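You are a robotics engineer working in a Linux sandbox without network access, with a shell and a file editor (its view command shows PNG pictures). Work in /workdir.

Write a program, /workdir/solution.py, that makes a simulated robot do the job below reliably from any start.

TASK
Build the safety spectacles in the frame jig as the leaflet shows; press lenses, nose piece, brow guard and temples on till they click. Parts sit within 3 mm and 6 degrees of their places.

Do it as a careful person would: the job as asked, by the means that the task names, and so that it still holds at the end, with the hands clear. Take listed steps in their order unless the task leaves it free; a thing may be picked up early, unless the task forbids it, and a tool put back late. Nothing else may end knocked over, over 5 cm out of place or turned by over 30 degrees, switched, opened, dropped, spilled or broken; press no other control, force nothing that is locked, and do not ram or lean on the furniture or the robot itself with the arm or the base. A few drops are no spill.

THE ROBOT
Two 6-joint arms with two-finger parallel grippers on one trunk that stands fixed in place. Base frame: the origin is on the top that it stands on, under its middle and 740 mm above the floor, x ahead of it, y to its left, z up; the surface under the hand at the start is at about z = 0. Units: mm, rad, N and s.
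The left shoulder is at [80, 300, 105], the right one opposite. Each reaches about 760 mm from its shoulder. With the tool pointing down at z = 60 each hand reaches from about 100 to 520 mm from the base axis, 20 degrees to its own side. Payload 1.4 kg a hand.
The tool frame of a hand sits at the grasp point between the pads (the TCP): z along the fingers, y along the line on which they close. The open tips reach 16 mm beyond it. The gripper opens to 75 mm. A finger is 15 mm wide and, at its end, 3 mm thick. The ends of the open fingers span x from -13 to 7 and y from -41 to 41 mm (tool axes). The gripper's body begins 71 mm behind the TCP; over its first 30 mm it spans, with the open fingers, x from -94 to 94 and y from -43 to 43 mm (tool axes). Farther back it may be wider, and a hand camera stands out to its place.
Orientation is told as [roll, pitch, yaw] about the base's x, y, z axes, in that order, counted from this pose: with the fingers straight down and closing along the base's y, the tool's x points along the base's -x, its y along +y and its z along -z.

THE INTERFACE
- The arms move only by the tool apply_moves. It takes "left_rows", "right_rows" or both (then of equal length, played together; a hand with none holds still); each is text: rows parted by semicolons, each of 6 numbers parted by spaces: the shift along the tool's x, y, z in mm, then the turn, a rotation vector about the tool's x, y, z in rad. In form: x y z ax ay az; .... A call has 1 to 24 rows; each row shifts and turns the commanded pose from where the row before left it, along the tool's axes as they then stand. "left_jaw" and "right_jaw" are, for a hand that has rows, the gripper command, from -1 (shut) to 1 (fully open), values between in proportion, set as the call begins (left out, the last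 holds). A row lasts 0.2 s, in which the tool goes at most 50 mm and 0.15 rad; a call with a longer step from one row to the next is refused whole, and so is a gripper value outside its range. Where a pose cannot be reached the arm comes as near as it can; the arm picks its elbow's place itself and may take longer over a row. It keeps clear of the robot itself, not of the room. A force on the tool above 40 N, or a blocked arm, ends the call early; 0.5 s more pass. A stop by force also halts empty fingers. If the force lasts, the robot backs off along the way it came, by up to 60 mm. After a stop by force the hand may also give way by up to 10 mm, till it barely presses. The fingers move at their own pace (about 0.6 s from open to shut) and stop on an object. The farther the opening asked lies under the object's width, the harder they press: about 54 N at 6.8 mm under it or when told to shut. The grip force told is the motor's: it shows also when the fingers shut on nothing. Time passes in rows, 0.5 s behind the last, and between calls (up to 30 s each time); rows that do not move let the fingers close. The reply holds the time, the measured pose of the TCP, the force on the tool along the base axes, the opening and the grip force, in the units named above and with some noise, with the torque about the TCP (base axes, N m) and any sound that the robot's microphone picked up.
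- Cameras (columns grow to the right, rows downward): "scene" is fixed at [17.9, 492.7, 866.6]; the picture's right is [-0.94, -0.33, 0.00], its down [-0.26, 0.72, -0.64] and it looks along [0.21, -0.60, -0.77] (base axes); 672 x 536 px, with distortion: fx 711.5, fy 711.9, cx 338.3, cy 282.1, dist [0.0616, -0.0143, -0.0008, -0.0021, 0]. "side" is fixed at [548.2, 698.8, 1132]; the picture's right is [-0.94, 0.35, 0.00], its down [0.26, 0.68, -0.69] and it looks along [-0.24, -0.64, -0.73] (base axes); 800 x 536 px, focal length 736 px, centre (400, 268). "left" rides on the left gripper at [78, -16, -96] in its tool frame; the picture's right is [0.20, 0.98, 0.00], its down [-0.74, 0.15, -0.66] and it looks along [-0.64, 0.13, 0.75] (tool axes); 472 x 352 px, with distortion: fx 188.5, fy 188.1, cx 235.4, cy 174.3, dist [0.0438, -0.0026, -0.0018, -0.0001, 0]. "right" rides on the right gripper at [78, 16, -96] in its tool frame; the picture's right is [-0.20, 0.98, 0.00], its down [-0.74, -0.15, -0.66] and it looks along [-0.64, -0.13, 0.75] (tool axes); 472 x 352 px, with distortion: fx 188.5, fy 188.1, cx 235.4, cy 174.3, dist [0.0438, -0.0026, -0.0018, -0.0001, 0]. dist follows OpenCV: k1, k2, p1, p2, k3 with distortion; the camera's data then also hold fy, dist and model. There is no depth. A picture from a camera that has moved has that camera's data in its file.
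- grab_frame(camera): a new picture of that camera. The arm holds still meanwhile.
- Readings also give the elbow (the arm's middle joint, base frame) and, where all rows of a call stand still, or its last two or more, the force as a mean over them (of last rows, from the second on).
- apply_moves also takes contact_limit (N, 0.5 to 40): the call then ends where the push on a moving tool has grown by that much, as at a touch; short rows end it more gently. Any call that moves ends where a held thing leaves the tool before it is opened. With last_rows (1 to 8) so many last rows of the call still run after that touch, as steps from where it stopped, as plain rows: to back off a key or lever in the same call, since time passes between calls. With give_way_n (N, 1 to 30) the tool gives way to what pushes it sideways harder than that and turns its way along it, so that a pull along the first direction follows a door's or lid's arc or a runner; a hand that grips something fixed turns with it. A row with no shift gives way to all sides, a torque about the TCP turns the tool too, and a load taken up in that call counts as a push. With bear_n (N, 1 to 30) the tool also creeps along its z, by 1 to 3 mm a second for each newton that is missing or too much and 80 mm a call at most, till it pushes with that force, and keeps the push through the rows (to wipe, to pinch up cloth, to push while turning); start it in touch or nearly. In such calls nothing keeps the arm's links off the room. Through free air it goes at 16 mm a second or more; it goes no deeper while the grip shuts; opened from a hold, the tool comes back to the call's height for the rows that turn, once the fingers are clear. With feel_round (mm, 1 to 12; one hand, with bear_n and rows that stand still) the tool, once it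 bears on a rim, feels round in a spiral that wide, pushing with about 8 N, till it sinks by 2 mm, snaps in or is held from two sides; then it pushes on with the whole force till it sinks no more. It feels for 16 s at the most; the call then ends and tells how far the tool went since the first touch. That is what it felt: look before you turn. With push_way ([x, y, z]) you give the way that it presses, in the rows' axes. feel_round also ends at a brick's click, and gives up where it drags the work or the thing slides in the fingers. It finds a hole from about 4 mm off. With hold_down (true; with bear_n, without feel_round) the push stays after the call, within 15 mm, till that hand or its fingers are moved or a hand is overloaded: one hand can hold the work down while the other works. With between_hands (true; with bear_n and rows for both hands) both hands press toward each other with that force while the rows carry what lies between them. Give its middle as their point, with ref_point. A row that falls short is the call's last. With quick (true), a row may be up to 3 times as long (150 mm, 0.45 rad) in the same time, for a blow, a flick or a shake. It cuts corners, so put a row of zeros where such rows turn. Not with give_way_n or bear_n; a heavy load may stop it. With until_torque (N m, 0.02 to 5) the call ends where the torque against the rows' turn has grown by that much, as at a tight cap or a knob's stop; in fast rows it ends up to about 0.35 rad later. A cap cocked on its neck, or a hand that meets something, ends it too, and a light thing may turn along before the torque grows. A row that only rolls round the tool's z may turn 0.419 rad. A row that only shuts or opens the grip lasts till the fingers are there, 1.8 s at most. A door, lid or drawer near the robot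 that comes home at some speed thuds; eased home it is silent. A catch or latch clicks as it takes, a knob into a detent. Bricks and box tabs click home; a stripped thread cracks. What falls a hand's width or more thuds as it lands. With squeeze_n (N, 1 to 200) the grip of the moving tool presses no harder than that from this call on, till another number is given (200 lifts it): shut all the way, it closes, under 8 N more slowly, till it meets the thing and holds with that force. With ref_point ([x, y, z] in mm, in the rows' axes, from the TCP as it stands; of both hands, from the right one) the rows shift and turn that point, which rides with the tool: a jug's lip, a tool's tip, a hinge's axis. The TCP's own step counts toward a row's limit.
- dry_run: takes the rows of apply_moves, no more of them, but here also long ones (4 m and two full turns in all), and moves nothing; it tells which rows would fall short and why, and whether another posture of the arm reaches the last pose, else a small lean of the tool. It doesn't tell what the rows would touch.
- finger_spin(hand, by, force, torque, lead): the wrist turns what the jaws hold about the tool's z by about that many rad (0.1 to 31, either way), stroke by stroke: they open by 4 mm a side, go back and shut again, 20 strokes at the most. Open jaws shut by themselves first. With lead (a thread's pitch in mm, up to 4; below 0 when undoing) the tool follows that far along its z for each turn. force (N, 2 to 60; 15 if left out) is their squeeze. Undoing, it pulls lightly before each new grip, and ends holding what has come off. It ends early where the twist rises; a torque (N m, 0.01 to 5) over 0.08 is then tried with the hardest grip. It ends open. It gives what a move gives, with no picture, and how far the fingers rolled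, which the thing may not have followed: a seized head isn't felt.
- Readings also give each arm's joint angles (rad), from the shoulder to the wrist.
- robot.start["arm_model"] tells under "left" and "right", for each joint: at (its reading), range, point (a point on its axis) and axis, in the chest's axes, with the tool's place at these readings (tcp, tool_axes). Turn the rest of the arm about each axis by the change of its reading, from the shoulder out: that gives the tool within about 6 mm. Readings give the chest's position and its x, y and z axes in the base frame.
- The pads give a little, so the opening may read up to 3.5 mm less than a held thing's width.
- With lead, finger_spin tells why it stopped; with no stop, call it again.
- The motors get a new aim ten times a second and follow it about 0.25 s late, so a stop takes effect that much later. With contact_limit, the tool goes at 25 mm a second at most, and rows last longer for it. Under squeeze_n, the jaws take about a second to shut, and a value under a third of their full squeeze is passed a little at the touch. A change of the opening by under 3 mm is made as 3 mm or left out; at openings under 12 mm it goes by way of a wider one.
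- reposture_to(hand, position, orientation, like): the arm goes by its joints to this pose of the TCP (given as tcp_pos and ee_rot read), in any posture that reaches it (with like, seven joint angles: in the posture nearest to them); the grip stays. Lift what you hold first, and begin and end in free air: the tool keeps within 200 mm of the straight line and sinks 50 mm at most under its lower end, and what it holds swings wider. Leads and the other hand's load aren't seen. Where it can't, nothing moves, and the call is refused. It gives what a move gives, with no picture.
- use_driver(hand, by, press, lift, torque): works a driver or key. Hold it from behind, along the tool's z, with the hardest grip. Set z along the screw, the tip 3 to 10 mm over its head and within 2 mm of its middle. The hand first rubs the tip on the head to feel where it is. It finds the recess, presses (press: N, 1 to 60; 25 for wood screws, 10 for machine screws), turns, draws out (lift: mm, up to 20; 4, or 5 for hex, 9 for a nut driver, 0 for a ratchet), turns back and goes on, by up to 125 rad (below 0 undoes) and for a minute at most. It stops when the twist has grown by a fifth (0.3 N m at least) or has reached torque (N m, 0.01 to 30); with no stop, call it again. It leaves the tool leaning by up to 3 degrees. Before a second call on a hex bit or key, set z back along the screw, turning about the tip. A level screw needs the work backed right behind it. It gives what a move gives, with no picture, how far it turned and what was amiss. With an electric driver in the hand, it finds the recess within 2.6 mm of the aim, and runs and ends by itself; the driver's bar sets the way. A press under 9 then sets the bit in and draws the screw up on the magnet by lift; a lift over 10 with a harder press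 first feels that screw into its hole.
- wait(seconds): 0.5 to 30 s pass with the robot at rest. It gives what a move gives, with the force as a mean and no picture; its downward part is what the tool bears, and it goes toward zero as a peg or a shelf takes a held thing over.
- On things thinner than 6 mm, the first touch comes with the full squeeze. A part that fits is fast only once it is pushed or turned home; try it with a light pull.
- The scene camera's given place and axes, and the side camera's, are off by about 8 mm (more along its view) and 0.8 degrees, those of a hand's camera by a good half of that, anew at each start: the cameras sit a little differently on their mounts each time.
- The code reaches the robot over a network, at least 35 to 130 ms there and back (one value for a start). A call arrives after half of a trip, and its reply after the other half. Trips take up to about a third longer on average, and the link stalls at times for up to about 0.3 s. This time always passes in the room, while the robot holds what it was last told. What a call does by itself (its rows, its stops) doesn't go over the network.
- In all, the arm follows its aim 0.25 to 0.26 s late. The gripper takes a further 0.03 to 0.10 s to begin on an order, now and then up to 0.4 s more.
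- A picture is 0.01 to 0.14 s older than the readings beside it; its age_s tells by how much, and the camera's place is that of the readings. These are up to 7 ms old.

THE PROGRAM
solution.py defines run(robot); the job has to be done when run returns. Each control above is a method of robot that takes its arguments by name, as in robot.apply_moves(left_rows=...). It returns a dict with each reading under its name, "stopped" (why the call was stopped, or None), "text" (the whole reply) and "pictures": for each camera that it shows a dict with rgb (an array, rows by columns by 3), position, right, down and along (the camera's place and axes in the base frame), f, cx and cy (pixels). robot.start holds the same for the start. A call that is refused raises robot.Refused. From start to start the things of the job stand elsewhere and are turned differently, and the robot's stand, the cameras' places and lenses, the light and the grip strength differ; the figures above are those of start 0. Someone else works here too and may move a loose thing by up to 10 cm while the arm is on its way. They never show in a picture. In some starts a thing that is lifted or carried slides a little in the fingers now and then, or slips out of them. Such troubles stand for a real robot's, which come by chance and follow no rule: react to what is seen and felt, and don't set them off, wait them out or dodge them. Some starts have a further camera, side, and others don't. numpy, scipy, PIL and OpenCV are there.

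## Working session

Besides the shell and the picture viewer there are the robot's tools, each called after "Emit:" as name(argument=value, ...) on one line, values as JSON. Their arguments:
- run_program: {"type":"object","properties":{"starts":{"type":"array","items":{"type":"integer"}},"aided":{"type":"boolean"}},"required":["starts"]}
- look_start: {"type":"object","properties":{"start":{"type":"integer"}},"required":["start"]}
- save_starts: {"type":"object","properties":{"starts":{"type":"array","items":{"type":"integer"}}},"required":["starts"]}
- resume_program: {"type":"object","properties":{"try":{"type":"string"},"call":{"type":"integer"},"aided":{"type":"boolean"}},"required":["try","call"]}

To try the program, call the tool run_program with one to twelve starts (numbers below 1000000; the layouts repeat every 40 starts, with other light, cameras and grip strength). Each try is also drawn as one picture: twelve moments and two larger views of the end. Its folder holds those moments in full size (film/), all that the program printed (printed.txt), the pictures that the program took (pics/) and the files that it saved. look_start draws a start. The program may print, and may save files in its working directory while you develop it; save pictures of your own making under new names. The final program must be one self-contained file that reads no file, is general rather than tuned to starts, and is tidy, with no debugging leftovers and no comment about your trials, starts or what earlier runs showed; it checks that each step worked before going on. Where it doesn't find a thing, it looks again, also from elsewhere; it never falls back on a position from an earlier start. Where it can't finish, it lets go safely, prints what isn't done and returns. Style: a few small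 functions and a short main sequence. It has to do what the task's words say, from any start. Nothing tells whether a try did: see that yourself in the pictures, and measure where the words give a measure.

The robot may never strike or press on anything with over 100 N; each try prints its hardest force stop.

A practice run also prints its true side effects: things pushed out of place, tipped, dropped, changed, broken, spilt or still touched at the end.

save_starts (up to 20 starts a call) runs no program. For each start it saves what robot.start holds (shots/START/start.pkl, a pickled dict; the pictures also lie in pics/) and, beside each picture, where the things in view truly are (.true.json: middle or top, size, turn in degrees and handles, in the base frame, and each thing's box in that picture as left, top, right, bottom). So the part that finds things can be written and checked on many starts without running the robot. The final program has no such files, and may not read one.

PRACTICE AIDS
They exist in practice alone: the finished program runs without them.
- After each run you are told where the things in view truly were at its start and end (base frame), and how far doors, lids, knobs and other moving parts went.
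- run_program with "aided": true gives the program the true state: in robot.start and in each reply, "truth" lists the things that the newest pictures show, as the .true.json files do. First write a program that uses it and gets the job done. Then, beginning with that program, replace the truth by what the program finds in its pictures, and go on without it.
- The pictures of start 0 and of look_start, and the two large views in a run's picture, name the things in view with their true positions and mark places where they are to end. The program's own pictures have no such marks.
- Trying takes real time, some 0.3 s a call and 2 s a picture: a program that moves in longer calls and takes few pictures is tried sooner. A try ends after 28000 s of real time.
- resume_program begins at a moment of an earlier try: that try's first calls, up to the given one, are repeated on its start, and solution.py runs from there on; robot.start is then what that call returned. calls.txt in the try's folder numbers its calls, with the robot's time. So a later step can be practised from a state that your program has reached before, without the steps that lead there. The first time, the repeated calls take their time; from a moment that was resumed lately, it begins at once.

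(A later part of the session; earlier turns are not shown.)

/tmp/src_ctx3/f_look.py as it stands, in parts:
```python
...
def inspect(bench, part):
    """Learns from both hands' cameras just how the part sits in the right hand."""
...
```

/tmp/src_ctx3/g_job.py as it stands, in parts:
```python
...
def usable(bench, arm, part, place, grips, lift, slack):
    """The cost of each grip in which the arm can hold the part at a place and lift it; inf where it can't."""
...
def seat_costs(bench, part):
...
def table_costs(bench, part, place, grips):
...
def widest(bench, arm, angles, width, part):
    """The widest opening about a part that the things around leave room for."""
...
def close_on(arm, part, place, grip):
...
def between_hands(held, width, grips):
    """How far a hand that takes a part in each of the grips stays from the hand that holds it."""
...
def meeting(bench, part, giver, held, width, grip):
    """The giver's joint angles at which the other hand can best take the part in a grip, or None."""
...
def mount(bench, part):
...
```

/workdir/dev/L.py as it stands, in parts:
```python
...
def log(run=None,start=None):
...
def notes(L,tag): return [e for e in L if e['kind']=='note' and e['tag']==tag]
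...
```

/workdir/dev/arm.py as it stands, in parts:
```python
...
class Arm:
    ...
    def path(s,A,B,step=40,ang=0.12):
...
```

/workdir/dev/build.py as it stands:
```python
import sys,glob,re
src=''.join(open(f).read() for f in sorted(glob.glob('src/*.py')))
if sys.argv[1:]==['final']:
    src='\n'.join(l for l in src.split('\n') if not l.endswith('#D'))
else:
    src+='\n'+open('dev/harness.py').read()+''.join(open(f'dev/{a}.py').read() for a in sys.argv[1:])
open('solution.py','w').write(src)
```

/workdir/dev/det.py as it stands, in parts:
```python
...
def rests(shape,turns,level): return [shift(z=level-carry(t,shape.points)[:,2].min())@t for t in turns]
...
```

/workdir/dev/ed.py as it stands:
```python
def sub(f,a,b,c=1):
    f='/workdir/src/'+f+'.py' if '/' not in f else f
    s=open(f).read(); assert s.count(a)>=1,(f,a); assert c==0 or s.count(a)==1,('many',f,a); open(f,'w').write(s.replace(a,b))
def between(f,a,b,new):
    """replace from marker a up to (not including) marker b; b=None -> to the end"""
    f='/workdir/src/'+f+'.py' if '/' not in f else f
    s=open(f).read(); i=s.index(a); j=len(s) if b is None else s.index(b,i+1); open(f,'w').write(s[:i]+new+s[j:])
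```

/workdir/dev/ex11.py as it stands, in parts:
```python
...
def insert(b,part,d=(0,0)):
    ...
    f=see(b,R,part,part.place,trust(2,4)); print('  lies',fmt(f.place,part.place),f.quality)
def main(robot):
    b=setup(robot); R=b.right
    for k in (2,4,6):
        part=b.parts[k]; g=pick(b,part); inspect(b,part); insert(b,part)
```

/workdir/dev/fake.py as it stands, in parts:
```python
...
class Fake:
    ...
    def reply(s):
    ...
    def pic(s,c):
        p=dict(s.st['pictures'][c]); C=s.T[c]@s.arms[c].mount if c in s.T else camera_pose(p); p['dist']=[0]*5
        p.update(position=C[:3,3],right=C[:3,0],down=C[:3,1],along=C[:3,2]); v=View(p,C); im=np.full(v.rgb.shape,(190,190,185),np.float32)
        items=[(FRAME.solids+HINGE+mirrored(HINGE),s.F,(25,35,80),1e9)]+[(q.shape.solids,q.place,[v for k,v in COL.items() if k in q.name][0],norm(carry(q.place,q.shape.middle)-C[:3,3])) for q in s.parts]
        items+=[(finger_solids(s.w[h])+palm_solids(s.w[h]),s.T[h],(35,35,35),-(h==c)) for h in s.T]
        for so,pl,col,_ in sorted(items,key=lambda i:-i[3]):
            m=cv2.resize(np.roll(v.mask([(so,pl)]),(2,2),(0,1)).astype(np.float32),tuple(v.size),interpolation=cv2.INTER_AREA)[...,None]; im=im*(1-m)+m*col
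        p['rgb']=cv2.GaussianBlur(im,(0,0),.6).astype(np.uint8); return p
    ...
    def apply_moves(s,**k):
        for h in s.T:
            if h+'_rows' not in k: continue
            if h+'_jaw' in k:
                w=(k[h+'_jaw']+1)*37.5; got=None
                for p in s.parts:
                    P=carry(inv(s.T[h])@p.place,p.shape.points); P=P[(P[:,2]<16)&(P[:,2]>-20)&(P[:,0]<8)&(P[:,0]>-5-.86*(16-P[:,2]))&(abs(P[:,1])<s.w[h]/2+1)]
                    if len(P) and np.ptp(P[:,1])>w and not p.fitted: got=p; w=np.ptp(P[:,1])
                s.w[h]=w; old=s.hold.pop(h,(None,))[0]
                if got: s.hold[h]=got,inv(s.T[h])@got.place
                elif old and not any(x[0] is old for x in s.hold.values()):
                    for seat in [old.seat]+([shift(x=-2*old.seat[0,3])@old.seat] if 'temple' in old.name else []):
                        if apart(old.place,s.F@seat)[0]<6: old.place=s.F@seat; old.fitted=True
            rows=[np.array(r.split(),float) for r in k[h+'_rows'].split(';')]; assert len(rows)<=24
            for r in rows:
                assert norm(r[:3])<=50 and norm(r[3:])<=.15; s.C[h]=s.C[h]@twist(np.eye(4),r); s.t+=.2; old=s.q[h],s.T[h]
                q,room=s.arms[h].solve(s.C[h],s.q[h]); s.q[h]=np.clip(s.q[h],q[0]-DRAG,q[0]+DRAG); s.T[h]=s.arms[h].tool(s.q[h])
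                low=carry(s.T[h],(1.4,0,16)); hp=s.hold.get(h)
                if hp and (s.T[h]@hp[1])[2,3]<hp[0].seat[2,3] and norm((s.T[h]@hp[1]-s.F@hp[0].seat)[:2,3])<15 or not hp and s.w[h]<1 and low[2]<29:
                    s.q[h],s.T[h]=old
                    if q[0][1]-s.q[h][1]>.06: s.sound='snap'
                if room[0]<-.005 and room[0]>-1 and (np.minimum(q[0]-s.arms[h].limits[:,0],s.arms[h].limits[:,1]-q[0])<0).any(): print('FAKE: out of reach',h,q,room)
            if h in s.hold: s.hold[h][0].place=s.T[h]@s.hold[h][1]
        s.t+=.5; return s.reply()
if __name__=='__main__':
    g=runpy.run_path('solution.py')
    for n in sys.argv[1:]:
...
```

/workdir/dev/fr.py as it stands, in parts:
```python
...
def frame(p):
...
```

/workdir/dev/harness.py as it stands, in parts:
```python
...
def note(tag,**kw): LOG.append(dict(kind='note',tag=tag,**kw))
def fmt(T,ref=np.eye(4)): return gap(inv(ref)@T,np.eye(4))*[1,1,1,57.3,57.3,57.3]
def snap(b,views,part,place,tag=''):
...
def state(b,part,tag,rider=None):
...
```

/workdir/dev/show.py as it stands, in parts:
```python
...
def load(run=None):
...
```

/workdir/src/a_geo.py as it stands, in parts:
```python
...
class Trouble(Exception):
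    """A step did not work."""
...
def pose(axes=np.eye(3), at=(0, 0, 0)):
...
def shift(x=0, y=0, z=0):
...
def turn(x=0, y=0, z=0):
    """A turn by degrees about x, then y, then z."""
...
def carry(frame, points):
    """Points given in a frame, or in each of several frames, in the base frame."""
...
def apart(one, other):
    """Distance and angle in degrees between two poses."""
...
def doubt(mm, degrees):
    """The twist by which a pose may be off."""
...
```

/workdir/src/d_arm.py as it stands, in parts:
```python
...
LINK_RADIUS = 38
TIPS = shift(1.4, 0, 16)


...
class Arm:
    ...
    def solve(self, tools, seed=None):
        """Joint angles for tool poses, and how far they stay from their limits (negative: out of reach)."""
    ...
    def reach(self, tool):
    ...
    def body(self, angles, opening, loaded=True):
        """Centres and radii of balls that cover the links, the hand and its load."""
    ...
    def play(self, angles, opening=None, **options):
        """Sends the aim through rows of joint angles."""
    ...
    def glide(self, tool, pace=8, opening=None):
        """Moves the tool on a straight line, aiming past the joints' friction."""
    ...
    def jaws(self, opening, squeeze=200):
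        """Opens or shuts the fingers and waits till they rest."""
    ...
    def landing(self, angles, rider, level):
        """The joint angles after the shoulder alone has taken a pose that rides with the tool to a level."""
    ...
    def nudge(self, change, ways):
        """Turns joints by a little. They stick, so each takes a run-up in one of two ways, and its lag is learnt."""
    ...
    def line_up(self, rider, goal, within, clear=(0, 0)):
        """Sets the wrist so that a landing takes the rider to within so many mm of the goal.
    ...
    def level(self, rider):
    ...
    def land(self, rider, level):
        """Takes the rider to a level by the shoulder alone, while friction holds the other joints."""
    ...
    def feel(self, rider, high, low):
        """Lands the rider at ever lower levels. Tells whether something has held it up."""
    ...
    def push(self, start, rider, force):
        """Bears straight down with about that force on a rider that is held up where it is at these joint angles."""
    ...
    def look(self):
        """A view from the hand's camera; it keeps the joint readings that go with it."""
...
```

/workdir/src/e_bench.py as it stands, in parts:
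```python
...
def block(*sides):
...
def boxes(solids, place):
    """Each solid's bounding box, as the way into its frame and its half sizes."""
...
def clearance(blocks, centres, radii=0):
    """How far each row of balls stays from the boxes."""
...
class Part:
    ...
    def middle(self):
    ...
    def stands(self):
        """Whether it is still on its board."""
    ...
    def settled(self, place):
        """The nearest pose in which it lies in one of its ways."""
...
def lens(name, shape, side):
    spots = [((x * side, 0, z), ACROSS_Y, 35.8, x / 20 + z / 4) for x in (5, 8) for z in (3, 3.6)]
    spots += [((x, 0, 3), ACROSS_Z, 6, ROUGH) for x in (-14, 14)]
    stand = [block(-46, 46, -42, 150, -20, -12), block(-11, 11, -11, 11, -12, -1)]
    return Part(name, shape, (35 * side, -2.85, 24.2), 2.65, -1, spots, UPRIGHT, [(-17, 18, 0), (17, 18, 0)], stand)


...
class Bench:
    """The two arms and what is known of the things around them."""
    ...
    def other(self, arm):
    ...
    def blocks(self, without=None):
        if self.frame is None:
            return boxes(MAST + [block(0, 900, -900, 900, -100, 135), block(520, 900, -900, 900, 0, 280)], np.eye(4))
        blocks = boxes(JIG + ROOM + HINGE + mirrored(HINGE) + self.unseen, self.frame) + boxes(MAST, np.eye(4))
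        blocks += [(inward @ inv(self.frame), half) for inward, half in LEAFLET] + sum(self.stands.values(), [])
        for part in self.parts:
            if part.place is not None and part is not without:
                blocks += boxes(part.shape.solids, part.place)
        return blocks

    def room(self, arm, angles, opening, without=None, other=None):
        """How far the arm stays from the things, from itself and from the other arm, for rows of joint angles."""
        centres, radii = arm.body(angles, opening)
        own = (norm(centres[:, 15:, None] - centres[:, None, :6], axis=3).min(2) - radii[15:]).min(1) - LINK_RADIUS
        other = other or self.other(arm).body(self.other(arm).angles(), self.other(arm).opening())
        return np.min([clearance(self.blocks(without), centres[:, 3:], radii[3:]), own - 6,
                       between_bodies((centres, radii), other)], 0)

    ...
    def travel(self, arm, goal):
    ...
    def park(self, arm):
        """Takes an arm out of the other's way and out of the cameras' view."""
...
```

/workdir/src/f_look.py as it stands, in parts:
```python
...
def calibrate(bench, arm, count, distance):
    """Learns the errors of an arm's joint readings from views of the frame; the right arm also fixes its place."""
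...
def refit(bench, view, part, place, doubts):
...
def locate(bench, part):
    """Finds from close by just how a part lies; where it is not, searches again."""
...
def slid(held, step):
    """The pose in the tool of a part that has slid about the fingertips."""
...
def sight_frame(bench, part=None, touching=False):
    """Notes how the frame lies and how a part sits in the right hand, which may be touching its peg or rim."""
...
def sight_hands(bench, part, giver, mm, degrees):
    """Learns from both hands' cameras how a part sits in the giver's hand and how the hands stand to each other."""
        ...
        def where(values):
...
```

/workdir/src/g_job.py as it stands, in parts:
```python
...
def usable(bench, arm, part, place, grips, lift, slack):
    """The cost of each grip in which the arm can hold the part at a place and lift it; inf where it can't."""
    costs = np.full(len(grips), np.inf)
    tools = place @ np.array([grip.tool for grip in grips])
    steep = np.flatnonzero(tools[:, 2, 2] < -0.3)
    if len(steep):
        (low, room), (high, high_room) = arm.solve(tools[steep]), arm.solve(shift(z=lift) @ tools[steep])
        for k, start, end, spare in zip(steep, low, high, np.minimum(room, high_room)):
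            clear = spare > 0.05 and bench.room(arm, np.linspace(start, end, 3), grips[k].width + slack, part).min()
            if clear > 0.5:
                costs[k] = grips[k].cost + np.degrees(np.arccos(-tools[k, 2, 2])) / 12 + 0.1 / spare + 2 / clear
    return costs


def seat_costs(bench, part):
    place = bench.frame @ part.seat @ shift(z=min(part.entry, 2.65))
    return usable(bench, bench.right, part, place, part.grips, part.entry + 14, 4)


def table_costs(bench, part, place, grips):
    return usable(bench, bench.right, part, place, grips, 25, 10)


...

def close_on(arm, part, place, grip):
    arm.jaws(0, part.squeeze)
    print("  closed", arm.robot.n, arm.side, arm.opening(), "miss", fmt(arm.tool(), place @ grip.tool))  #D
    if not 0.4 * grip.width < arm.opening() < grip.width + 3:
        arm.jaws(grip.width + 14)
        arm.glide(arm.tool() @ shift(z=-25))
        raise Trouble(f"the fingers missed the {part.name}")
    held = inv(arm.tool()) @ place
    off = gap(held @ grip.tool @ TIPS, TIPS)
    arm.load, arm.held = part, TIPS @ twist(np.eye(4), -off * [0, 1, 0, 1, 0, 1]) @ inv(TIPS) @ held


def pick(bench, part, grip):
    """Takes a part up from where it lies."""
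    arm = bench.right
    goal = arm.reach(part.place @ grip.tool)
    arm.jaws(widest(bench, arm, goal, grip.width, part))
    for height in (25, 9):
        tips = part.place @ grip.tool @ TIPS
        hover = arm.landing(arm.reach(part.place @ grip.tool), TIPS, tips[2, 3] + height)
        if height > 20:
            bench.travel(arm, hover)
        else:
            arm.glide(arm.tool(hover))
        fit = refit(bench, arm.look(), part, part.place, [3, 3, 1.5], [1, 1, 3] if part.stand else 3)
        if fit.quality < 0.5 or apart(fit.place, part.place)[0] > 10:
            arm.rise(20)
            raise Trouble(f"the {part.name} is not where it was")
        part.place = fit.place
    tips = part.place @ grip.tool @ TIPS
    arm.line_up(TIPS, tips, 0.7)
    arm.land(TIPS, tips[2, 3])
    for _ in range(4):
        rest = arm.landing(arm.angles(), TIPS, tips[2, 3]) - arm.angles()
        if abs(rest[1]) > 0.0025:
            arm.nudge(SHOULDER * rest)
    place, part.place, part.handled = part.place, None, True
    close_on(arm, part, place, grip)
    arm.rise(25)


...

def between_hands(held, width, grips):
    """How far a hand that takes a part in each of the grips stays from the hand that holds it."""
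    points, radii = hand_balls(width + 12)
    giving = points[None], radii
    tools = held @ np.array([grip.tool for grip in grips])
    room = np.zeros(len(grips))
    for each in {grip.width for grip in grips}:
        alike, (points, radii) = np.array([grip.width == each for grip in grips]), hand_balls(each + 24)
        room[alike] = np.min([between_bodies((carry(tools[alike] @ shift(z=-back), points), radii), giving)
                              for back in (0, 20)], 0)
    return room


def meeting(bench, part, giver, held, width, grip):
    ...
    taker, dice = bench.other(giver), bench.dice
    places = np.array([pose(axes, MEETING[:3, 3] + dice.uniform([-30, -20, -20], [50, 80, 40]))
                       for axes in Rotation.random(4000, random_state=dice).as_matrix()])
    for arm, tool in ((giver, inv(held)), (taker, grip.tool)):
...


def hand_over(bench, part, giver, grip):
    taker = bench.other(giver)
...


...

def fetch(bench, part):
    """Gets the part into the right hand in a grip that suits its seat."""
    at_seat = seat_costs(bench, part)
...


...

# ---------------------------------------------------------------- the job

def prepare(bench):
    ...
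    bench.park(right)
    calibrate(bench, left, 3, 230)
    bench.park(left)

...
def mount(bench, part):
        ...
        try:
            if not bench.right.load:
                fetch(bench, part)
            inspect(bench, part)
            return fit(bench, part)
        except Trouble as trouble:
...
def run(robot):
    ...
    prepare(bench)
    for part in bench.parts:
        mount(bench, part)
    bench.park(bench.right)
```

```bash
cd /workdir; python - <<'E'
import sys; sys.path.insert(0,'/workdir/dev')
from ed import *
f='g_job'
sub('e_bench','[(-17, 18, 0), (17, 18, 0)], stand)','feet, stand)')
sub('e_bench','    stand = [block(-46, 46, -42, 150','    feet = [(x * side, -17.8, 0) for x in (-9, 14)]\n    stand = [block(-46, 46, -42, 150')
sub(f,'np.degrees(np.arccos(-tools[k, 2, 2])) / 12','np.arccos(min(-tools[k, 2, 2], 1)) * 5')
between(f,'def seat_costs','def table_costs','''def seat_costs(bench, part, grips):
    place = bench.frame @ part.seat @ shift(z=min(part.entry, 2))
    costs = usable(bench, bench.right, part, place, grips, part.entry + 14, 4)
    return np.where([grip.cost < ROUGH for grip in grips], costs, np.inf)


''')
between(f,'def close_on','def between_hands','''def close_on(arm, part, place, grip):
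    held = inv(arm.tool()) @ place
    arm.jaws(0, part.squeeze)
    print("  closed", arm.robot.n, arm.side, arm.opening(), "miss", fmt(inv(held), grip.tool))  #D
    if not 0.4 * grip.width < arm.opening() < grip.width + 3:
        arm.jaws(grip.width + 14)
        arm.glide(arm.tool() @ shift(z=-25))
        raise Trouble(f"the fingers missed the {part.name}")
    squared = slid(held, -gap(held @ grip.tool @ TIPS, TIPS) * [0, 1, 0, 1, 0, 1])
    arm.load, arm.grip, arm.held = part, grip._replace(width=arm.opening()), squared


def hover(arm, tool, rider, height):
    """The joint angles from which a landing by that height takes the tool to a pose."""
    return arm.landing(arm.reach(tool), rider, (tool @ rider)[2, 3] + height)


def look_again(bench, part, depth):
    """Corrects a part's place from where the right hand is; its height is known within depth."""
    fit = refit(bench, bench.right.look(), part, part.place, doubt([3, 3, depth], [0.7, 0.7, 2]))
    if fit.quality < 0.5 or apart(fit.place, part.place)[0] > 10:
        part.handled = True
        raise Trouble(f"the {part.name} is not where it was")
    part.place = fit.place


def feel_top(arm, part, grip):
    """Corrects the height of a thin part by touching its middle with the shut fingertips."""
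    tool, opening, top = part.place @ grip.tool, arm.opening(), carry(part.place, (0, 0, part.shape.high[2]))
    corner = TIPS @ shift(x=-5.5 * np.sign(tool[2, 0]))
    arm.jaws(0)
    arm.glide(arm.tool(hover(arm, shift(*top - (tool @ corner)[:3, 3]) @ tool, corner, 8)))
    found = arm.feel(corner, top[2] - 1, top[2] - 10)
    rise = arm.level(corner) + FLEX - top[2]
    print("  top", arm.robot.n, found, round(rise, 2))  #D
    arm.land(corner, top[2] + rise + 8)
    arm.jaws(opening)
    if not found:
        raise Trouble(f"the {part.name} is not to be felt")
    part.place = shift(z=rise) @ part.place


def pick(bench, part, grip):
    """Takes a part up from where it lies."""
    arm, thin = bench.right, part.shape.high[2] < 8
    arm.jaws(widest(bench, arm, arm.reach(part.place @ grip.tool), grip.width, part))
    bench.travel(arm, hover(arm, part.place @ grip.tool, TIPS, 25))
    look_again(bench, part, 1)
    if thin:
        feel_top(arm, part, grip)
    arm.glide(arm.tool(hover(arm, part.place @ grip.tool, TIPS, 10)))
    look_again(bench, part, 0.1 if thin else 1)
    tips = part.place @ grip.tool @ TIPS
    arm.line_up(TIPS, tips, 0.7)
    arm.land(TIPS, tips[2, 3])
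    for _ in range(4):
        if abs(arm.level(TIPS) - tips[2, 3]) > (0.5 if thin else 1):
            arm.nudge(arm.landing(arm.angles(), TIPS, tips[2, 3]) - arm.angles(), SHOULDER)
    place, part.place, part.handled = part.place, None, True
    close_on(arm, part, place, grip)
    arm.rise(25)


def let_go(bench, arm):
    part, arm.load = arm.load, None
    arm.jaws(widest(bench, arm, arm.angles(), arm.opening(), part))


def put_down(bench, part, place):
    arm = bench.right
    bench.travel(arm, arm.reach(shift(z=25) @ place @ inv(arm.held)))
    arm.glide(arm.tool(hover(arm, place @ inv(arm.held), arm.held, 8)))
    arm.feel(arm.held, place[2, 3] - 2, place[2, 3] - 10)
    part.place = part.settled(arm.tool() @ arm.held)
    let_go(bench, arm)
    arm.rise(25)


def spare_place(bench, part, grip, rest, wanted):
    """A pose on free table where the right hand can set the part down and a wanted grip gets at it, or None."""
    base, dice, options = np.r_[bench.right.pivots[0, :2], 0], bench.dice, []
    blocks = [box for box in bench.blocks(part) if box[1][:2].min() < 1000]
    for _ in range(300):
        point = base + carry(turn(z=dice.uniform(-50, 75)), (dice.uniform(200, 400), 0, 0))
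        place = shift(*point) @ turn(z=dice.uniform(0, 360)) @ rest
        if len(options) < 5 and clearance(blocks, carry(place, part.shape.points[::10])) > 30:
            cost = table_costs(bench, part, shift(z=1) @ place, [grip])[0]
            cost += 2 * table_costs(bench, part, place, wanted).min() if cost < np.inf else 0
            options += [(cost, place)] if cost < np.inf else []
    return min(options, key=lambda option: option[0])[1] if options else None


''')
between(f,'def hand_over','# ---------------------------------------------------------------- the job','''def next_grip(bench, part, giver, given, wanted, need):
    """A grip, so many mm clear of the given one, in which the other hand can take over on the way to a wanted grip."""
    grips = wanted if giver is bench.left else part.grips[::len(part.grips) // 600 + 1]
    rooms = between_hands(inv(given.tool), given.width, grips)
    costs = [grip.cost + 40 / room + bench.dice.uniform(0, 2) if room > need else np.inf
             for grip, room in zip(grips, rooms)]
    for grip in [grips[k] for k in np.argsort(costs) if costs[k] < np.inf][:4 if need > 3 and grips is wanted else 40]:
        if ((grips is wanted or next_grip(bench, part, bench.left, grip, wanted, 8))
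                and meeting(bench, part, giver, inv(given.tool), given.width, grip) is not None):
            return grip
    return None


def hand_over(bench, part, giver, wanted):
    taker = bench.other(giver)
    grip = next_grip(bench, part, giver, giver.grip._replace(tool=inv(giver.held)), wanted, 3)
    angles = meeting(bench, part, giver, giver.held, giver.opening(), grip) if grip else None
    if angles is None:
        raise Trouble(f"no way to pass the {part.name} from hand to hand")
    print("  pass", taker.side, (grip.tool @ TIPS)[:3, 3], "z", grip.tool[:3, 2], "x", grip.tool[:3, 0], between_hands(giver.held, giver.opening(), [grip]))  #D
    bench.travel(giver, angles)
    taker.jaws(grip.width + 24)
    bench.travel(taker, taker.reach(giver.tool() @ giver.held @ grip.tool @ shift(z=-35)))
    for back, mm in ((14, 6), (0, 2), (0, 1.5)):
        sight_hands(bench, part, giver, mm, mm / 4)
        taker.glide(giver.tool() @ giver.held @ grip.tool @ shift(z=-back), 5)
    close_on(taker, part, giver.tool() @ giver.held, grip)
    let_go(bench, giver)
    giver.glide(giver.tool() @ shift(z=-35))
    bench.park(giver)


def table_turn(bench, part, grip, wanted):
    """Where a squat part could be set down from a grip to be taken anew, or None."""
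    return spare_place(bench, part, grip, part.rests[0], wanted) if part.shape.high[2] < 15 else None


def first_grip(bench, part, at_seat, wanted):
    """The best grip on the part as it lies: one that suits its seat, else one that leads on to a wanted grip."""
    here = table_costs(bench, part, part.place, part.grips)
    print(part.name, "grips", np.isfinite(here).sum(), np.isfinite(at_seat).sum(), "best", (here / 2 + at_seat).min(), at_seat.min())  #D
    if (here + at_seat).min() < np.inf:
        return part.grips[np.argmin(here / 2 + at_seat)]
    for grip in [part.grips[k] for k in np.argsort(here) if here[k] < np.inf][:12]:
        if table_turn(bench, part, grip, wanted) is not None or next_grip(bench, part, bench.right, grip, wanted, 8):
            return grip
    raise Trouble(f"no way to grip the {part.name}")


def fetch(bench, part):
    """Gets the part into the right hand in a grip that suits its seat."""
    right, at_seat = bench.right, seat_costs(bench, part, part.grips)
    wanted = [grip._replace(cost=cost) for grip, cost in zip(part.grips, at_seat) if cost < at_seat.min() + 2]
    for _ in range(10 * bool(wanted)):
        if bench.left.load:
            hand_over(bench, part, bench.left, wanted)
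        elif not right.load:
            locate(bench, part)
            pick(bench, part, first_grip(bench, part, at_seat, wanted))
        elif seat_costs(bench, part, [right.grip])[0] < np.inf:
            return
        elif (place := table_turn(bench, part, right.grip._replace(tool=inv(right.held)), wanted)) is not None:
            put_down(bench, part, place)
        else:
            hand_over(bench, part, right, wanted)
    raise Trouble(f"no grip on the {part.name} that suits its seat")


# ---------------------------------------------------------------- fitting parts

AIMS = [(0, 0), (0, 0), (0.7, 0), (-0.7, 0), (0, 0.7), (0, -0.7), (1.3, 0), (-1.3, 0), (0, 1.3), (0, -1.3)]


def height(bench, part):
    """How far the held part is over its seat."""
    return (inv(bench.frame @ part.seat) @ bench.right.tool() @ bench.right.held)[2, 3]


def landings(bench, part):
    """Lowers the held part onto its peg or rim again and again, and yields whenever it seems to have gone on.

    One picture does not tell depth, a touch does. So a part with a shallow seat is first set down beside it.
    """
    arm, deep = bench.right, part.entry > 8
    inward = np.array([-np.sign(part.seat[0, 3]), 0, 0]) * (part.shape is TEMPLE)
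    bench.travel(arm, arm.reach(bench.frame @ part.seat @ shift(*6 * inward) @ shift(z=part.entry + 15) @ inv(arm.held)))
    sight_frame(bench, part)
    beside = 0 * inward if deep else -2.5 * np.abs(inv(arm.held)[:3, 1])
    goal = bench.frame @ part.seat @ shift(*beside + 1.5 * inward) @ shift(z=part.entry)
    arm.glide(arm.tool(hover(arm, goal @ inv(arm.held), arm.held, 9)), 4)
    for attempt, aim in enumerate([beside[:2]] + AIMS):
        goal = bench.frame @ part.seat @ shift(*aim, part.entry)
        arm.line_up(arm.held, goal, 0.25 if attempt or deep else 0.5, bench.frame[:2, :3] @ inward)
        arm.feel(arm.held, goal[2, 3] - 2, goal[2, 3] - 10)
        state(bench, part, "landed")  #D
        if part.entry - height(bench, part) > (part.sink + FLEX if attempt else 6.5):
            yield
        else:
            sight_frame(bench, part, touching=True)
        arm.land(arm.held, (bench.frame @ part.seat)[2, 3] + part.entry + 4.5)
    raise Trouble(f"the {part.name} does not find its seat")


def press(bench, part, rider):
    """Presses harder and harder till the part clicks. Tells whether it did."""
    arm, heard, start = bench.right, bench.right.snaps, bench.right.angles()
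    for force in (7, 13, 19, 24, 29, 34):
        arm.push(start, rider, force)
        state(bench, part, force, rider)  #D
        if arm.snaps > heard or (arm.tool(start) @ rider - arm.tool() @ rider)[2, 3] > 16:
            break
    arm.play([start] * 3)
    return arm.snaps > heard


def press_with_tips(bench, part, point):
    arm = bench.right
    arm.rise(part.shape.high[2] + 8)
    arm.jaws(0)
    sight_frame(bench)
    goal = bench.frame @ part.seat @ shift(*point)
    goal[:3, :3] = arm.tool()[:3, :3]
    arm.glide(shift(z=8) @ goal @ inv(TIPS), 5)
    arm.line_up(TIPS, goal, 0.7)
    arm.feel(TIPS, goal[2, 3], goal[2, 3] - 6)
    return press(bench, part, TIPS)


def fit(bench, part):
    """Puts the held part on its seat and presses it home."""
    arm, heard = bench.right, bench.right.snaps
    for count, _ in enumerate(landings(bench, part)):
        if part.entry > 8:
            arm.glide(bench.frame @ part.seat @ shift(z=-3) @ inv(arm.held), 2.5)
            state(bench, part, "down")  #D
        if "shield" in part.name or part.shape is NOSE or arm.snaps > heard or press(bench, part, arm.held) or count:
            break
    snap(bench, [arm.look()], part, arm.tool() @ arm.held, "on")  #D
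    let_go(bench, arm)
    part.place, part.fitted = bench.frame @ part.seat, True
    if part.entry < 8 and arm.snaps == heard:
        press_with_tips(bench, part, (0, 0, 6 if part.entry < 3 else 12.5))
    arm.rise(part.entry + 20)
    snap(bench, [arm.look()], part, part.place, "done")  #D
    print("FITTED", part.name, arm.snaps - heard)  #D


''')
sub(f,'''            if not bench.right.load:
                fetch(bench, part)
            inspect(bench, part)
''','''            fetch(bench, part)
''')
sub(f,'calibrate(bench, left, 3, 230)','calibrate(bench, left, 5, 230)')
sub(f,'    for part in bench.parts:\n        mount(bench, part)','    for part in bench.parts:\n        checkpoint(bench, part)  #D\n        mount(bench, part)')
sub(f,'def between_hands','MEETING = np.array([270, -60, 150])\n\n\ndef between_hands')
sub(f,'MEETING[:3, 3]','MEETING',0)
sub('d_arm','TIPS = shift(1.4, 0, 16)','TIPS = shift(1.4, 0, 16)\nFLEX = 0.5  # mm by which the arm gives, unseen by its joints, in a light touch')
sub('e_bench','self.unseen, self.frame) + boxes(MAST, np.eye(4))','self.unseen, self.frame) + boxes(MAST + BASES[::2], np.eye(4))')
E
cat >> dev/harness.py <<'E'
ARMKEYS='pivots axes home bias base lags mount eye aim snaps held'.split()
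def checkpoint(b,part):
    print('==',part.name,'call',b.robot.n,'t',b.right.reply['time_s'])
    note('state',n=b.robot.n,part=part.name,state=pickle.dumps(dict(arms=[{k:getattr(a,k) for k in ARMKEYS}|dict(load=a.load and a.load.name,grip=a.grip and tuple(a.grip),zero=a.zero) for a in(b.right,b.left)],frame=b.frame,
        parts=[(p.place,p.fitted,p.handled) for p in b.parts],stands={p.name:s for p,s in b.stands.items()},pics={c:{k:v for k,v in p.items() if k!='rgb'} for c,p in b.robot.start['pictures'].items()})))
def restore(robot,blob):
    S=pickle.loads(blob); robot.start=dict(robot.start,pictures=S['pics']); b=Bench(robot); P={p.name:p for p in b.parts}
    for a,s in zip((b.right,b.left),S['arms']): a.__dict__.update(s); a.load=P.get(a.load); a.grip=a.grip and Grip(*a.grip)
    for p,s in zip(b.parts,S['parts']): p.place,p.fitted,p.handled=s
    b.frame=S['frame']; b.stands={P[k]:v for k,v in S['stands'].items()}; b.unseen=[]; return b
E
cat > dev/resume.py <<'E'
"""python dev/resume.py RUN START PART [extra..] -> solution.py that goes on from that checkpoint"""
from L import *
L=log(int(sys.argv[1]),int(sys.argv[2])); e=[e for e in notes(L,'state') if e['part']==sys.argv[3]][0]
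os.system('python dev/build.py '+' '.join(sys.argv[4:]))
open('solution.py','a').write(f'''
def main(robot):
    b=restore(robot,{e['state']!r}); robot.n={e['n']}
    if 'experiment' in globals(): return experiment(b)
    for part in b.parts[[p.name for p in b.parts].index({e['part']!r}):]:
        checkpoint(b,part); mount(b,part)
''')
print('resume at call',e['n'])
E
grep -n "trust\|offset\|\.lag\b" src/*.py | grep -v "offsets\|offset\[\|offset =" ; head -5 runs/017_start0/calls.txt; grep -c . runs/017_start0/calls.txt; tail -2 runs/017_start0/calls.txt
python dev/build.py; (time python dev/fake.py 0) > /tmp/f0.txt 2>&1 & python dev/fake.py 1 > /tmp/f1.txt 2>&1; wait; grep -v "feel\|line\|^     [0-9]" /tmp/f0.txt | cut -c1-200 | head -90
```

```text
1 1.8 s apply_moves
2 1.9 s grab_frame
3 3.2 s apply_moves
4 3.2 s grab_frame
5 6.5 s apply_moves
212
211 474.8 s grab_frame
212 477.0 s apply_moves
== start 0
eye right [-0.11  0.05  0.05 -0.01  0.01 -0.  ] 1.0 0.10409910929454717
eye left [-0.09  0.11  0.14 -0.03  0.03 -0.01] 1.0 0.08495944763594063
cal [-0.72  0.05  0.21  0.32 -0.07 -0.02] 0.93 [541] 0.18
cal [ 0.51 -0.1  -0.84 -0.15 -0.02  0.13] 0.96 [622] 0.17
cal [-0.06 -0.09  0.05  0.01 -0.04  0.04] 0.92 [464] 0.18
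cal [-0.02  0.26  0.05  0.67  0.05 -0.02] 0.97 [822] 0.23
cal [-0.15  0.05  0.25 -0.43  0.09  0.01] 0.94 [663] 0.18
cal [ 0.11 -0.31 -0.08 -0.25 -0.11  0.08] 0.9 [519] 0.16
cal [ 0.06 -0.24 -0.12 -0.3  -0.17 -0.08] 0.91 [564] 0.17
bias right [-0.6   2.13 -0.99  0.85 -0.93 -0.15] [-0.05  0.05  0.17] [ 350.77 -184.97    0.     -0.     -0.    -90.01] [0.07 0.05 0.06 0.14 0.57 0.13]
found right temple [ 319.86 -364.24   68.66] 1.0 0.016
found left temple [ 384.47 -369.14   69.09] 1.0 0.017
found right lens [173.45   7.97  23.88] 0.75 0.035
found nose piece [ 252.26 -242.5     6.63] 1.0 0.023
found right shield [ 243.22 -358.1    30.  ] 1.0 0.017
found left shield [ 178.63 -350.47   29.81] 0.99 0.016
found brow guard [ 467.22 -156.1     9.92] 0.8 0.024
found left lens [245.36   2.05  22.58] 0.84 0.027
locate right temple 1.00/0.025/289 1.00/0.029/288 0.94/0.031/374 0.81/0.031/303
  refit 31 right temple [ 0.03 -0.03 -0.   -0.01  0.15  0.14] 1.0 [285] 0.12
locate left temple 0.99/0.023/386 1.00/0.025/320 1.00/0.025/308 0.95/0.024/420
  refit 33 left temple [ 0.17  0.04 -0.1   0.02  0.17  2.57] 1.0 [308] 0.14
cal [-0.21  0.28  0.36  0.15  0.22  0.07] 0.94 [651] 0.2
cal [ 0.08 -0.21 -1.31 -0.   -0.12 -0.05] 0.96 [684] 0.18
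cal [-0.16  0.05 -0.23  0.44 -0.   -0.08] 0.94 [693] 0.22
cal [-0.22 -0.41  0.05 -0.13  0.1   0.04] 0.88 [485] 0.14
cal [-0.19  0.3   0.34 -0.01 -0.03  0.07] 0.9 [369] 0.16
bias left [ 0.34  0.1   0.32  0.48 -1.05  0.58] [ 0.42 -0.08  0.01] [ 350.77 -184.97    0.     -0.     -0.    -90.01] [0.17 0.07 0.18 0.29 0.31 0.12]
== right lens call 47 t 62.60000000000029
locate right lens 0.55/0.027/106 0.61/0.048/118 0.53/0.031/102 0.53/0.052/102
  refit 50 right lens [ 0.07 -2.14  0.35  0.03 -0.03 -0.11] 0.65 [126] 0.13
locate left lens 1.00/0.018/194 1.00/0.030/194 1.00/0.041/194 0.42/0.048/82
  refit 50 left lens [-0.   -0.12  0.25  0.09 -0.   -0.01] 1.0 [194] 0.13
locate right lens 1.00/0.017/194 1.00/0.027/194 1.00/0.039/194 0.40/0.048/78
  refit 52 right lens [-0.01  0.04  0.22 -0.01 -0.01 -0.01] 1.0 [194] 0.12
locate left lens 0.65/0.023/126 0.64/0.035/124 0.52/0.039/100
  refit 52 left lens [-0.06  0.2   0.22 -0.04 -0.02  0.13] 0.63 [122] 0.12
right lens grips 28 18 best 2.8467769805493246 2.1223624888667523
  refit 55 right lens [-0.48 -1.93  0.56  1.26  0.06  0.16] 0.62 [131] 0.5
  top 59 True 3.07
  refit 63 right lens [-0.17 -2.52 -0.    1.39  0.23  0.88] 0.85 [180] -0.16
  closed 66 right 0.0 miss [-0.86  1.03  0.06 -0.15  1.96  0.88]
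TROUBLE 68 the fingers missed the right lens
found right lens [243.84   1.85  25.77] 0.96 0.02
locate right lens 1.00/0.020/197 1.00/0.034/197 1.00/0.035/197 1.00/0.038/198 0.62/0.033/130 0.60/0.041/126 0.60/0.043/124 0.53/0.033/111
  loose 80 right lens [244.91   4.86  23.1 ] [-0.02 -0.04  1.  ] [1.   0.84] [341, 341, 341] [347, 345, 345]
right lens grips 28 18 best 2.951643791332703 2.1223624888667523
  refit 83 right lens [-0.12 -1.73  0.47  1.42  0.11  0.13] 0.83 [174] 0.39
  top 87 True 3.11
  refit 91 right lens [-0.11 -2.56 -0.    1.4   0.08  0.75] 0.89 [188] -0.2
  closed 94 right 0.14371734344718234 miss [-0.58  0.53  0.08 -0.12  2.04  0.83]
TROUBLE 96 the fingers missed the right lens
found right lens [244.1    2.49  25.25] 0.96 0.016
locate right lens 1.00/0.018/194 1.00/0.030/194 1.00/0.033/194 1.00/0.035/194 0.56/0.032/105 0.55/0.032/104 0.53/0.044/102 0.50/0.047/75
  loose 108 right lens [244.94   4.82  23.08] [-0.05 -0.    1.  ] [0.99 0.95] [380, 380, 383] [395, 397, 397]
right lens grips 28 18 best 2.9580224653224776 2.1223624888667523
  refit 111 right lens [-0.19 -1.96  0.35  1.16  0.08  0.94] 0.92 [194] 0.35
  top 115 True 3.11
  refit 119 right lens [-0.18 -2.53 -0.01  0.7   0.38  0.15] 0.92 [193] -0.39
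  closed 122 right 0.0 miss [-0.37  0.21  0.03  0.3   1.38  0.15]
TROUBLE 124 the fingers missed the right lens
== left lens call 124 t 189.39999999999853
locate left lens 1.00/0.018/194 1.00/0.029/194 1.00/0.044/194 0.60/0.046/116
  refit 126 left lens [ 0.05 -0.01  0.23  0.05  0.03 -0.  ] 1.0 [194] 0.13
left lens grips 28 14 best 4.367715095983131 2.7027696897232794
  refit 129 left lens [-0.24 -1.85  0.51  1.09  0.19 -0.59] 0.75 [156] 0.37
  top 134 True 1.56
  refit 138 left lens [-0.09 -1.47 -0.    0.91  0.44  0.35] 0.73 [152] -0.14
  closed 142 right 35.83523784422871 miss [-0.45  0.64  0.06  0.34  1.23  0.3 ]
  pass left [14.  0.  3.] z [-1.  0. -0.] x [ 0.  1. -0.] [17.55]
  hands 148 slid [-1.87 -0.85  4.26 -0.1  -5.29 -0.55] left [ 0.23 -0.25  0.72 -0.18 -0.04 -0.34] [0.88 0.59 1.   1.  ] [136 106 125  32]
  hands 151 slid [ 0.14  0.12 -0.03 -0.09 -2.07 -0.1 ] left [-0.03  0.47 -0.57  0.15  0.02  0.27] [0.86 0.68 0.95 1.  ] [114  86 116  44]
  hands 154 slid [ 0.64  0.08 -0.27 -0.19 -2.09 -0.05] left [-0.02  0.12 -0.13  0.06  0.05  0.11] [0.76 0.52 1.   1.  ] [ 88  67 110  43]
  closed 157 left 6.823120909790564 miss [-0. -0. -0. -0.  0.  0.]
  pass right [-5.   0.   3.6] z [-0.17  0.   -0.98] x [ 0.98  0.   -0.17] [14.79]
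  hands 165 slid [ 0.52  1.16 -0.06 -0.02 -0.15  0.51] left [-0.05 -0.15  0.2   0.05  0.05  0.12] [0.74 0.24 1.   1.  ] [135  27 128  50]
TROUBLE 165 the left lens is not as expected in the hand
  pass right [-8.   0.   3.6] z [-0.17  0.   -0.98] x [-0.98  0.    0.17] [5.07]
  hands 170 slid [ 0.19  1.47  1.65 -0.01  0.19  0.44] left [-0.22 -0.02 -0.32 -0.04  0.01  0.08] [0.81 0.24 0.97 1.  ] [142  27 114  50]
TROUBLE 170 the left lens is not as expected in the hand
  pass right [-5.   0.   3.6] z [-0.17  0.   -0.98] x [ 0.98  0.   -0.17] [14.79]
  hands 176 slid [ 0.53  1.17 -0.05 -0.04 -0.15  0.43] left [-0.07 -0.08  0.19 -0.    0.04  0.09] [0.74 0.24 1.   1.  ] [134  27 128  50]
TROUBLE 176 the left lens is not as expected in the hand
Traceback (most recent call last):
```

```bash
cd /workdir; python - <<'E'
import sys; sys.path.insert(0,'/workdir/dev')
from ed import *
sub('e_bench','''        centres, radii = arm.body(angles, opening)
        own''','''        centres, radii = arm.body(angles, opening, arm.load is not without)
        own''')
f='/workdir/dev/fake.py'
sub(f,'[(q.shape.solids,q.place,','[(q.shape.face.solids,q.place,')
sub(f,"if hp and (s.T[h]@hp[1])[2,3]<hp[0].seat[2,3] and norm((s.T[h]@hp[1]-s.F@hp[0].seat)[:2,3])<15 or not hp and s.w[h]<1 and low[2]<29:",
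"""off=(inv(s.F@hp[0].seat)@s.T[h]@hp[1])[:3,3] if hp else None; was=(inv(s.F@hp[0].seat)@old[1]@hp[1])[2,3] if hp else 0
                if hp and 'temple' in hp[0].name and abs(off[0])>100: off[0]-=138*np.sign(off[0])
                floor=max([0]+[carry(p.place,p.shape.points)[:,2].max() for p in s.parts if norm((p.middle()-low)[:2])<15 and p.shape.high[2]<15])
                lim=(0 if norm(off[:2])<.9 or was<hp[0].entry-.3 else hp[0].entry) if hp else 0
                under=(lim-off[2] if norm(off[:2])<15 else -(s.T[h]@hp[1])[2,3]) if hp else floor-carry(s.T[h],[(-4.2,0,16),(6.8,0,16)])[:,2].min() if s.w[h]<1 else -1
                if under>0:
                    lifted=shift(z=under)@s.T[h]; old=s.arms[h].solve(lifted,s.q[h])[0][0],lifted""")
sub(f,"if q[0][1]-s.q[h][1]>.06: s.sound='snap'","if q[0][1]-s.q[h][1]>.06 and not lim: s.sound='snap'")
E
python dev/build.py; (time python dev/fake.py 0) > /tmp/f0.txt 2>&1 & python dev/fake.py 1 > /tmp/f1.txt 2>&1; wait; grep -v "feel\|line\|^     [0-9]\|^cal\|^found\|refit\|^locate" /tmp/f0.txt | cut -c1-180 | head -100; grep "TROUBLE\|FITTED\|Error" /tmp/f1.txt
```

```text
== start 0
eye right [-0.11  0.05  0.05 -0.01  0.01 -0.  ] 1.0 0.10409910929454717
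eye left [-0.09  0.11  0.14 -0.03  0.03 -0.01] 1.0 0.08495944763594063
bias right [-0.6   2.13 -0.99  0.85 -0.93 -0.15] [-0.05  0.05  0.17] [ 350.77 -184.97    0.     -0.     -0.    -90.01] [0.07 0.05 0.06 0.14 0.57 0.13]
bias left [ 0.34  0.1   0.32  0.48 -1.05  0.58] [ 0.42 -0.08  0.01] [ 350.77 -184.97    0.     -0.     -0.    -90.01] [0.17 0.07 0.18 0.29 0.31 0.12]
== right lens call 47 t 62.60000000000029
right lens grips 28 18 best 2.8496491103970434 2.1223624888667523
  top 59 True 0.08
  closed 66 right 35.81975112577405 miss [-0.08 -0.01 -0.   -0.02 -0.01  0.07]
  sight 69  frame [ 350.8  -184.95   -0.06   -0.03    0.06  -90.01] slid [ 0.07 -0.05 -0.   -0.04  0.01 -0.03] [0.96 0.45] [336  61] [0.17 0.01]
   off [ 0.1  -0.02 17.73  0.02 -0.03  0.03]
     landed 72 [ 0.75 -3.21  3.01 -1.36 -0.61 -0.  ] F [0, 0, 0] w 35.81975112577405
  sight 73 touch frame [ 350.84 -185.     -0.01   -0.01    0.07  -90.05] slid [-0.53  0.04  0.68  0.06 -0.29 -0.03] [0.92 0.53] [180  71] [0.16 0.07]
   off [ 0.15 -3.27  2.32 -1.3  -0.34  0.05]
     landed 78 [ 0.62 -1.39 -0.33 -2.14 -1.09  0.06] F [0, 0, 0] w 35.81975112577405
     landed 87 [ 0.62 -1.41 -0.33 -3.41 -1.62  0.06] F [0, 0, 0] w 35.81975112577405
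  sight 97  frame [ 350.76 -185.12    0.22    0.02    0.03  -89.99] slid [0. 0. 0. 0. 0. 0.] [0.94] [186] [0.09]
FITTED right lens 0
== left lens call 109 t 165.39999999999972
left lens grips 28 14 best 4.3695955079992475 2.698485534795844
  top 118 True 0.13
  closed 125 right 35.8076086115405 miss [-0.12  0.01  0.03  0.01  0.03 -0.03]
  sight 128  frame [ 350.76 -185.1     0.02   -0.01    0.12  -90.  ] slid [ 1.61 -0.64 -2.17 -0.08  1.15 -0.2 ] [0.98 0.63] [233  94] [0.14 0.3 ]
   off [ 2.2   0.83 19.78  0.03 -1.13  0.31]
     landed 131 [ 0.38 -2.58  4.74 -1.29 -0.76 -0.06] F [0, 0, 0] w 35.8076086115405
  sight 132 touch frame [ 350.65 -185.23    0.31   -0.04    0.31  -89.97] slid [-1.35  0.96  2.01  0.29  0.13  0.41] [0.94 0.64] [195  94] [0.05 0.4 ]
   off [-1.49 -3.55  2.68 -0.94 -1.   -0.55]
     landed 137 [ 0.8  -1.33  0.07 -1.57 -2.41 -0.01] F [0, 0, 0] w 35.8076086115405
     landed 146 [ 0.8  -1.35  0.08 -2.8  -3.12 -0.  ] F [0, 0, 0] w 35.8076086115405
  sight 155  frame [ 350.82 -185.07   -0.08   -0.01    0.04  -90.  ] slid [0. 0. 0. 0. 0. 0.] [0.95] [196] [0.14]
   heard 163 snap
FITTED left lens 1
== nose piece call 166 t 235.8999999999971
  loose 170 nose piece [ 252.86 -242.94    6.15] [ 0. -0.  1.] [1. 1.] [268, 268, 268] [265, 265, 265]
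nose piece grips 157 20 best inf 0.7873330889356294
  closed 178 right 13.513113435575423 miss [-0.02 -0.02 -0.02  0.02 -0.19  0.01]
  loose 191 nose piece [ 258.63 -484.52    6.  ] [-0.02 -0.01  1.  ] [1. 1.] [308, 308, 50] [311, 311]
nose piece grips 172 20 best 1.1399523457320062 0.7873330889356294
  closed 199 right 13.512646081777701 miss [ 0.05 -0.07 -0.05  0.26  0.03  0.16]
  sight 203  frame [ 350.87 -184.97   -0.05    0.1     0.06  -90.  ] slid [ 0.04  0.1  -0.08 -0.08 -0.1   0.05] [0.83 1.  ] [274  61] [0.17 0.12]
   off [-0.37 -0.14 21.22  0.02  0.08 -0.06]
     landed 206 [-2.45 -0.89  6.04 -1.21 -0.34 -0.01] F [0, 0, 0] w 13.512646081777701
  sight 207 touch frame [ 350.85 -184.94   -0.04   -0.03    0.02  -90.02] slid [ 0.08  0.02 -0.1  -0.02  0.05  0.03] [0.81 1.  ] [241  73] [0.13 0.12]
   off [-2.39 -0.98  6.15 -1.21 -0.21 -0.01]
     landed 213 [ 0.65 -1.86 -0.   -2.78 -1.59  0.01] F [0, 0, 0] w 13.512646081777701
  sight 218  frame [ 350.86 -184.94   -0.08    0.03    0.09  -89.99] slid [0. 0. 0. 0. 0. 0.] [0.82] [259] [0.15]
FITTED nose piece 0
== brow guard call 228 t 321.99999999999363
  loose 232 brow guard [ 462.85 -164.03    3.81] [-0.  1. -0.] [1. 1.] [390, 390] [387, 387]
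brow guard grips 24 54 best inf 0.7027264277396601
  closed 240 right 12.811927775273833 miss [-0.06  0.01 -0.03  0.12 -0.12  0.01]
  pass left [42.  0.  6.] z [-1.  0. -0.] x [-0.  0.  1.] [26.17]
  hands 246 slid [-0.04  0.    0.11 -0.03 -0.06 -0.03] left [0.1  0.14 0.55 0.   0.03 0.08] [1.   1.   0.96 1.  ] [140 155  64  23]
  hands 249 slid [ 0.   -0.   -0.01 -0.02  0.03 -0.  ] left [-0.02 -0.02  0.05  0.02  0.03  0.01] [1.   1.   0.97 1.  ] [129 154  63  42]
  hands 252 slid [ 0.04  0.   -0.03 -0.06 -0.01  0.03] left [-0.01 -0.03  0.02 -0.05  0.01 -0.04] [1.   1.   0.97 1.  ] [105 152  58  51]
  closed 255 left 8.022597297321763 miss [-0.09 -0.1   0.06 -0.02 -0.   -0.07]
  pass right [-17.   0.   6.] z [ 0.17  0.   -0.98] x [-0.98  0.   -0.17] [39.43]
  hands 264 slid [ 0.06  0.09  0.05 -0.02 -0.11  0.02] left [-0.25  0.33 -0.91 -0.13 -0.08  0.04] [1. 1. 1. 0.] [125 155  77   0]
  hands 267 slid [ 0.16 -0.05 -0.2  -0.03 -0.07 -0.05] left [-0.03 -0.1  -0.15  0.01 -0.03  0.04] [1. 1. 1. 0.] [107 154 132   0]
  hands 270 slid [ 0.03  0.02 -0.09  0.02  0.01 -0.1 ] left [ 0.05 -0.11 -0.03  0.04  0.03 -0.06] [1. 1. 1. 0.] [ 96 154 162   0]
  closed 273 right 8.024050881924644 miss [ 0.02  0.05  0.05  0.09 -0.02 -0.08]
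  sight 279  frame [ 350.95 -184.87    0.06   -0.04    0.02  -90.04] slid [ 0.04  0.01 -0.05 -0.02  0.02  0.13] [0.96 1.  ] [218  45] [0.13 0.09]
   off [-0.84  0.07 21.98  0.42  0.25 -0.24]
     landed 282 [ 0.37 -3.09  4.91 -1.11 -0.34 -0.24] F [0, 0, 0] w 8.024050881924644
  sight 283 touch frame [ 350.87 -184.99   -0.07   -0.07   -0.08  -90.05] slid [ 0.1   0.05 -0.29 -0.   -0.08  0.05] [0.94 1.  ] [165  30] [0.14 0.05]
   off [ 0.16 -2.94  5.32 -1.15 -0.32 -0.27]
     landed 289 [ 0.77 -1.89  0.16 -2.51 -1.15 -0.25] F [0, 0, 0] w 8.024050881924644
     landed 299 [ 0.77 -1.87  0.15 -3.82 -1.66 -0.24] F [0, 0, 0] w 8.024050881924644
  sight 309  frame [ 350.93 -184.81    0.16   -0.04   -0.    -90.07] slid [0. 0. 0. 0. 0. 0.] [0.95] [118] [0.06]
FITTED brow guard 0
== right shield call 320 t 445.8999999999886
right shield grips 13 28 best 3.8061732211825245 0.6640872882742686
  closed 330 right 1.6187809201432826 miss [-0.02  0.11 -0.06 -0.01  0.01  0.12]
  sight 333  frame [ 350.77 -184.97    0.1    -0.08   -0.05  -90.07] slid [-0.02 -0.16 -0.11 -0.05  0.14 -0.05] [0.8 1. ] [199 120] [0.16 0.12]
   off [ 0.09  0.07 32.84 -0.17 -0.06 -0.15]
     landed 339 [ 0.4  -2.24  6.06 -2.33 -0.38 -0.15] F [0, 0, 0] w 1.6187809201432826
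     down 340 [ 0.03  0.18 -0.21  0.14 -0.01 -0.15] F [0, 0, 0] w 1.6187809201432826
FITTED right shield 0
== left shield call 344 t 478.2999999999873
left shield grips 12 30 best 10.628692851280494 0.9224260470718977
  closed 355 right 41.105305058055485 miss [ 0.29  0.17 -0.02 -0.06  0.06  0.06]
  sight 358  frame [ 350.71 -185.04   -0.27   -0.03   -0.01  -90.06] slid [ 0.09 -0.15 -0.05 -0.01  0.1  -0.15] [0.87 1.  ] [140  99] [0.18 0.03]
   off [-0.39 -0.07 32.83 -0.14 -0.1   0.13]
     landed 365 [ 1.25 -1.44  5.97 -1.55 -1.4   0.14] F [0, 0, 0] w 41.105305058055485
     down 366 [-0.12  0.27  0.18  0.18 -0.01  0.13] F [0, 0, 0] w 41.105305058055485
FITTED left shield 0
== right temple call 371 t 520.599999999987
right temple grips 17 11 best 2.996526043109583 2.057810715176205
  closed 381 right 5.629394215484645 miss [ 0.15  0.23 -0.08  0.1   0.03 -0.47]
  sight 384  frame [ 350.79 -184.93    0.31   -0.06   -0.01  -90.07] slid [ 0.06 -0.21 -0.3  -0.07  0.06  0.03] [0.98 0.94] [236 115] [0.15 0.07]
   off [-6.   -0.27 25.9  -0.05  0.14 -0.04]
     landed 391 [ 0.3  -2.06 -0.25 -2.28 -0.69 -0.  ] F [0, 0, 0] w 5.629394215484645
     down 392 [ 0.04 -0.   -0.25  0.01 -0.02 -0.01] F [0, 0, 0] w 5.629394215484645
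     landed 406 [ 0.28 -2.21 -0.24 -1.09 -0.15 -0.01] F [0, 0, 0] w 5.629394215484645
     down 407 [-0.01 -0.01 -0.25  0.01 -0.   -0.01] F [0, 0, 0] w 5.629394215484645
FITTED right temple 0
== left temple call 418 t 581.8999999999962
left temple grips 12 16 best 3.138929986804552 2.186729905262877
  closed 428 right 5.638144579228971 miss [ 0.08 -0.16 -0.13  0.06  0.01 -0.19]
  sight 431  frame [ 350.68 -184.9     0.12   -0.03    0.01  -90.01] slid [-0.05  0.17  0.02 -0.11  0.02 -0.01] [0.97 1.  ] [171 129] [0.12 0.16]
FITTED right lens 1
FITTED left lens 1
FITTED nose piece 0
FITTED brow guard 0
FITTED right shield 0
FITTED left shield 0
FITTED right temple 0
FITTED left temple 0
```

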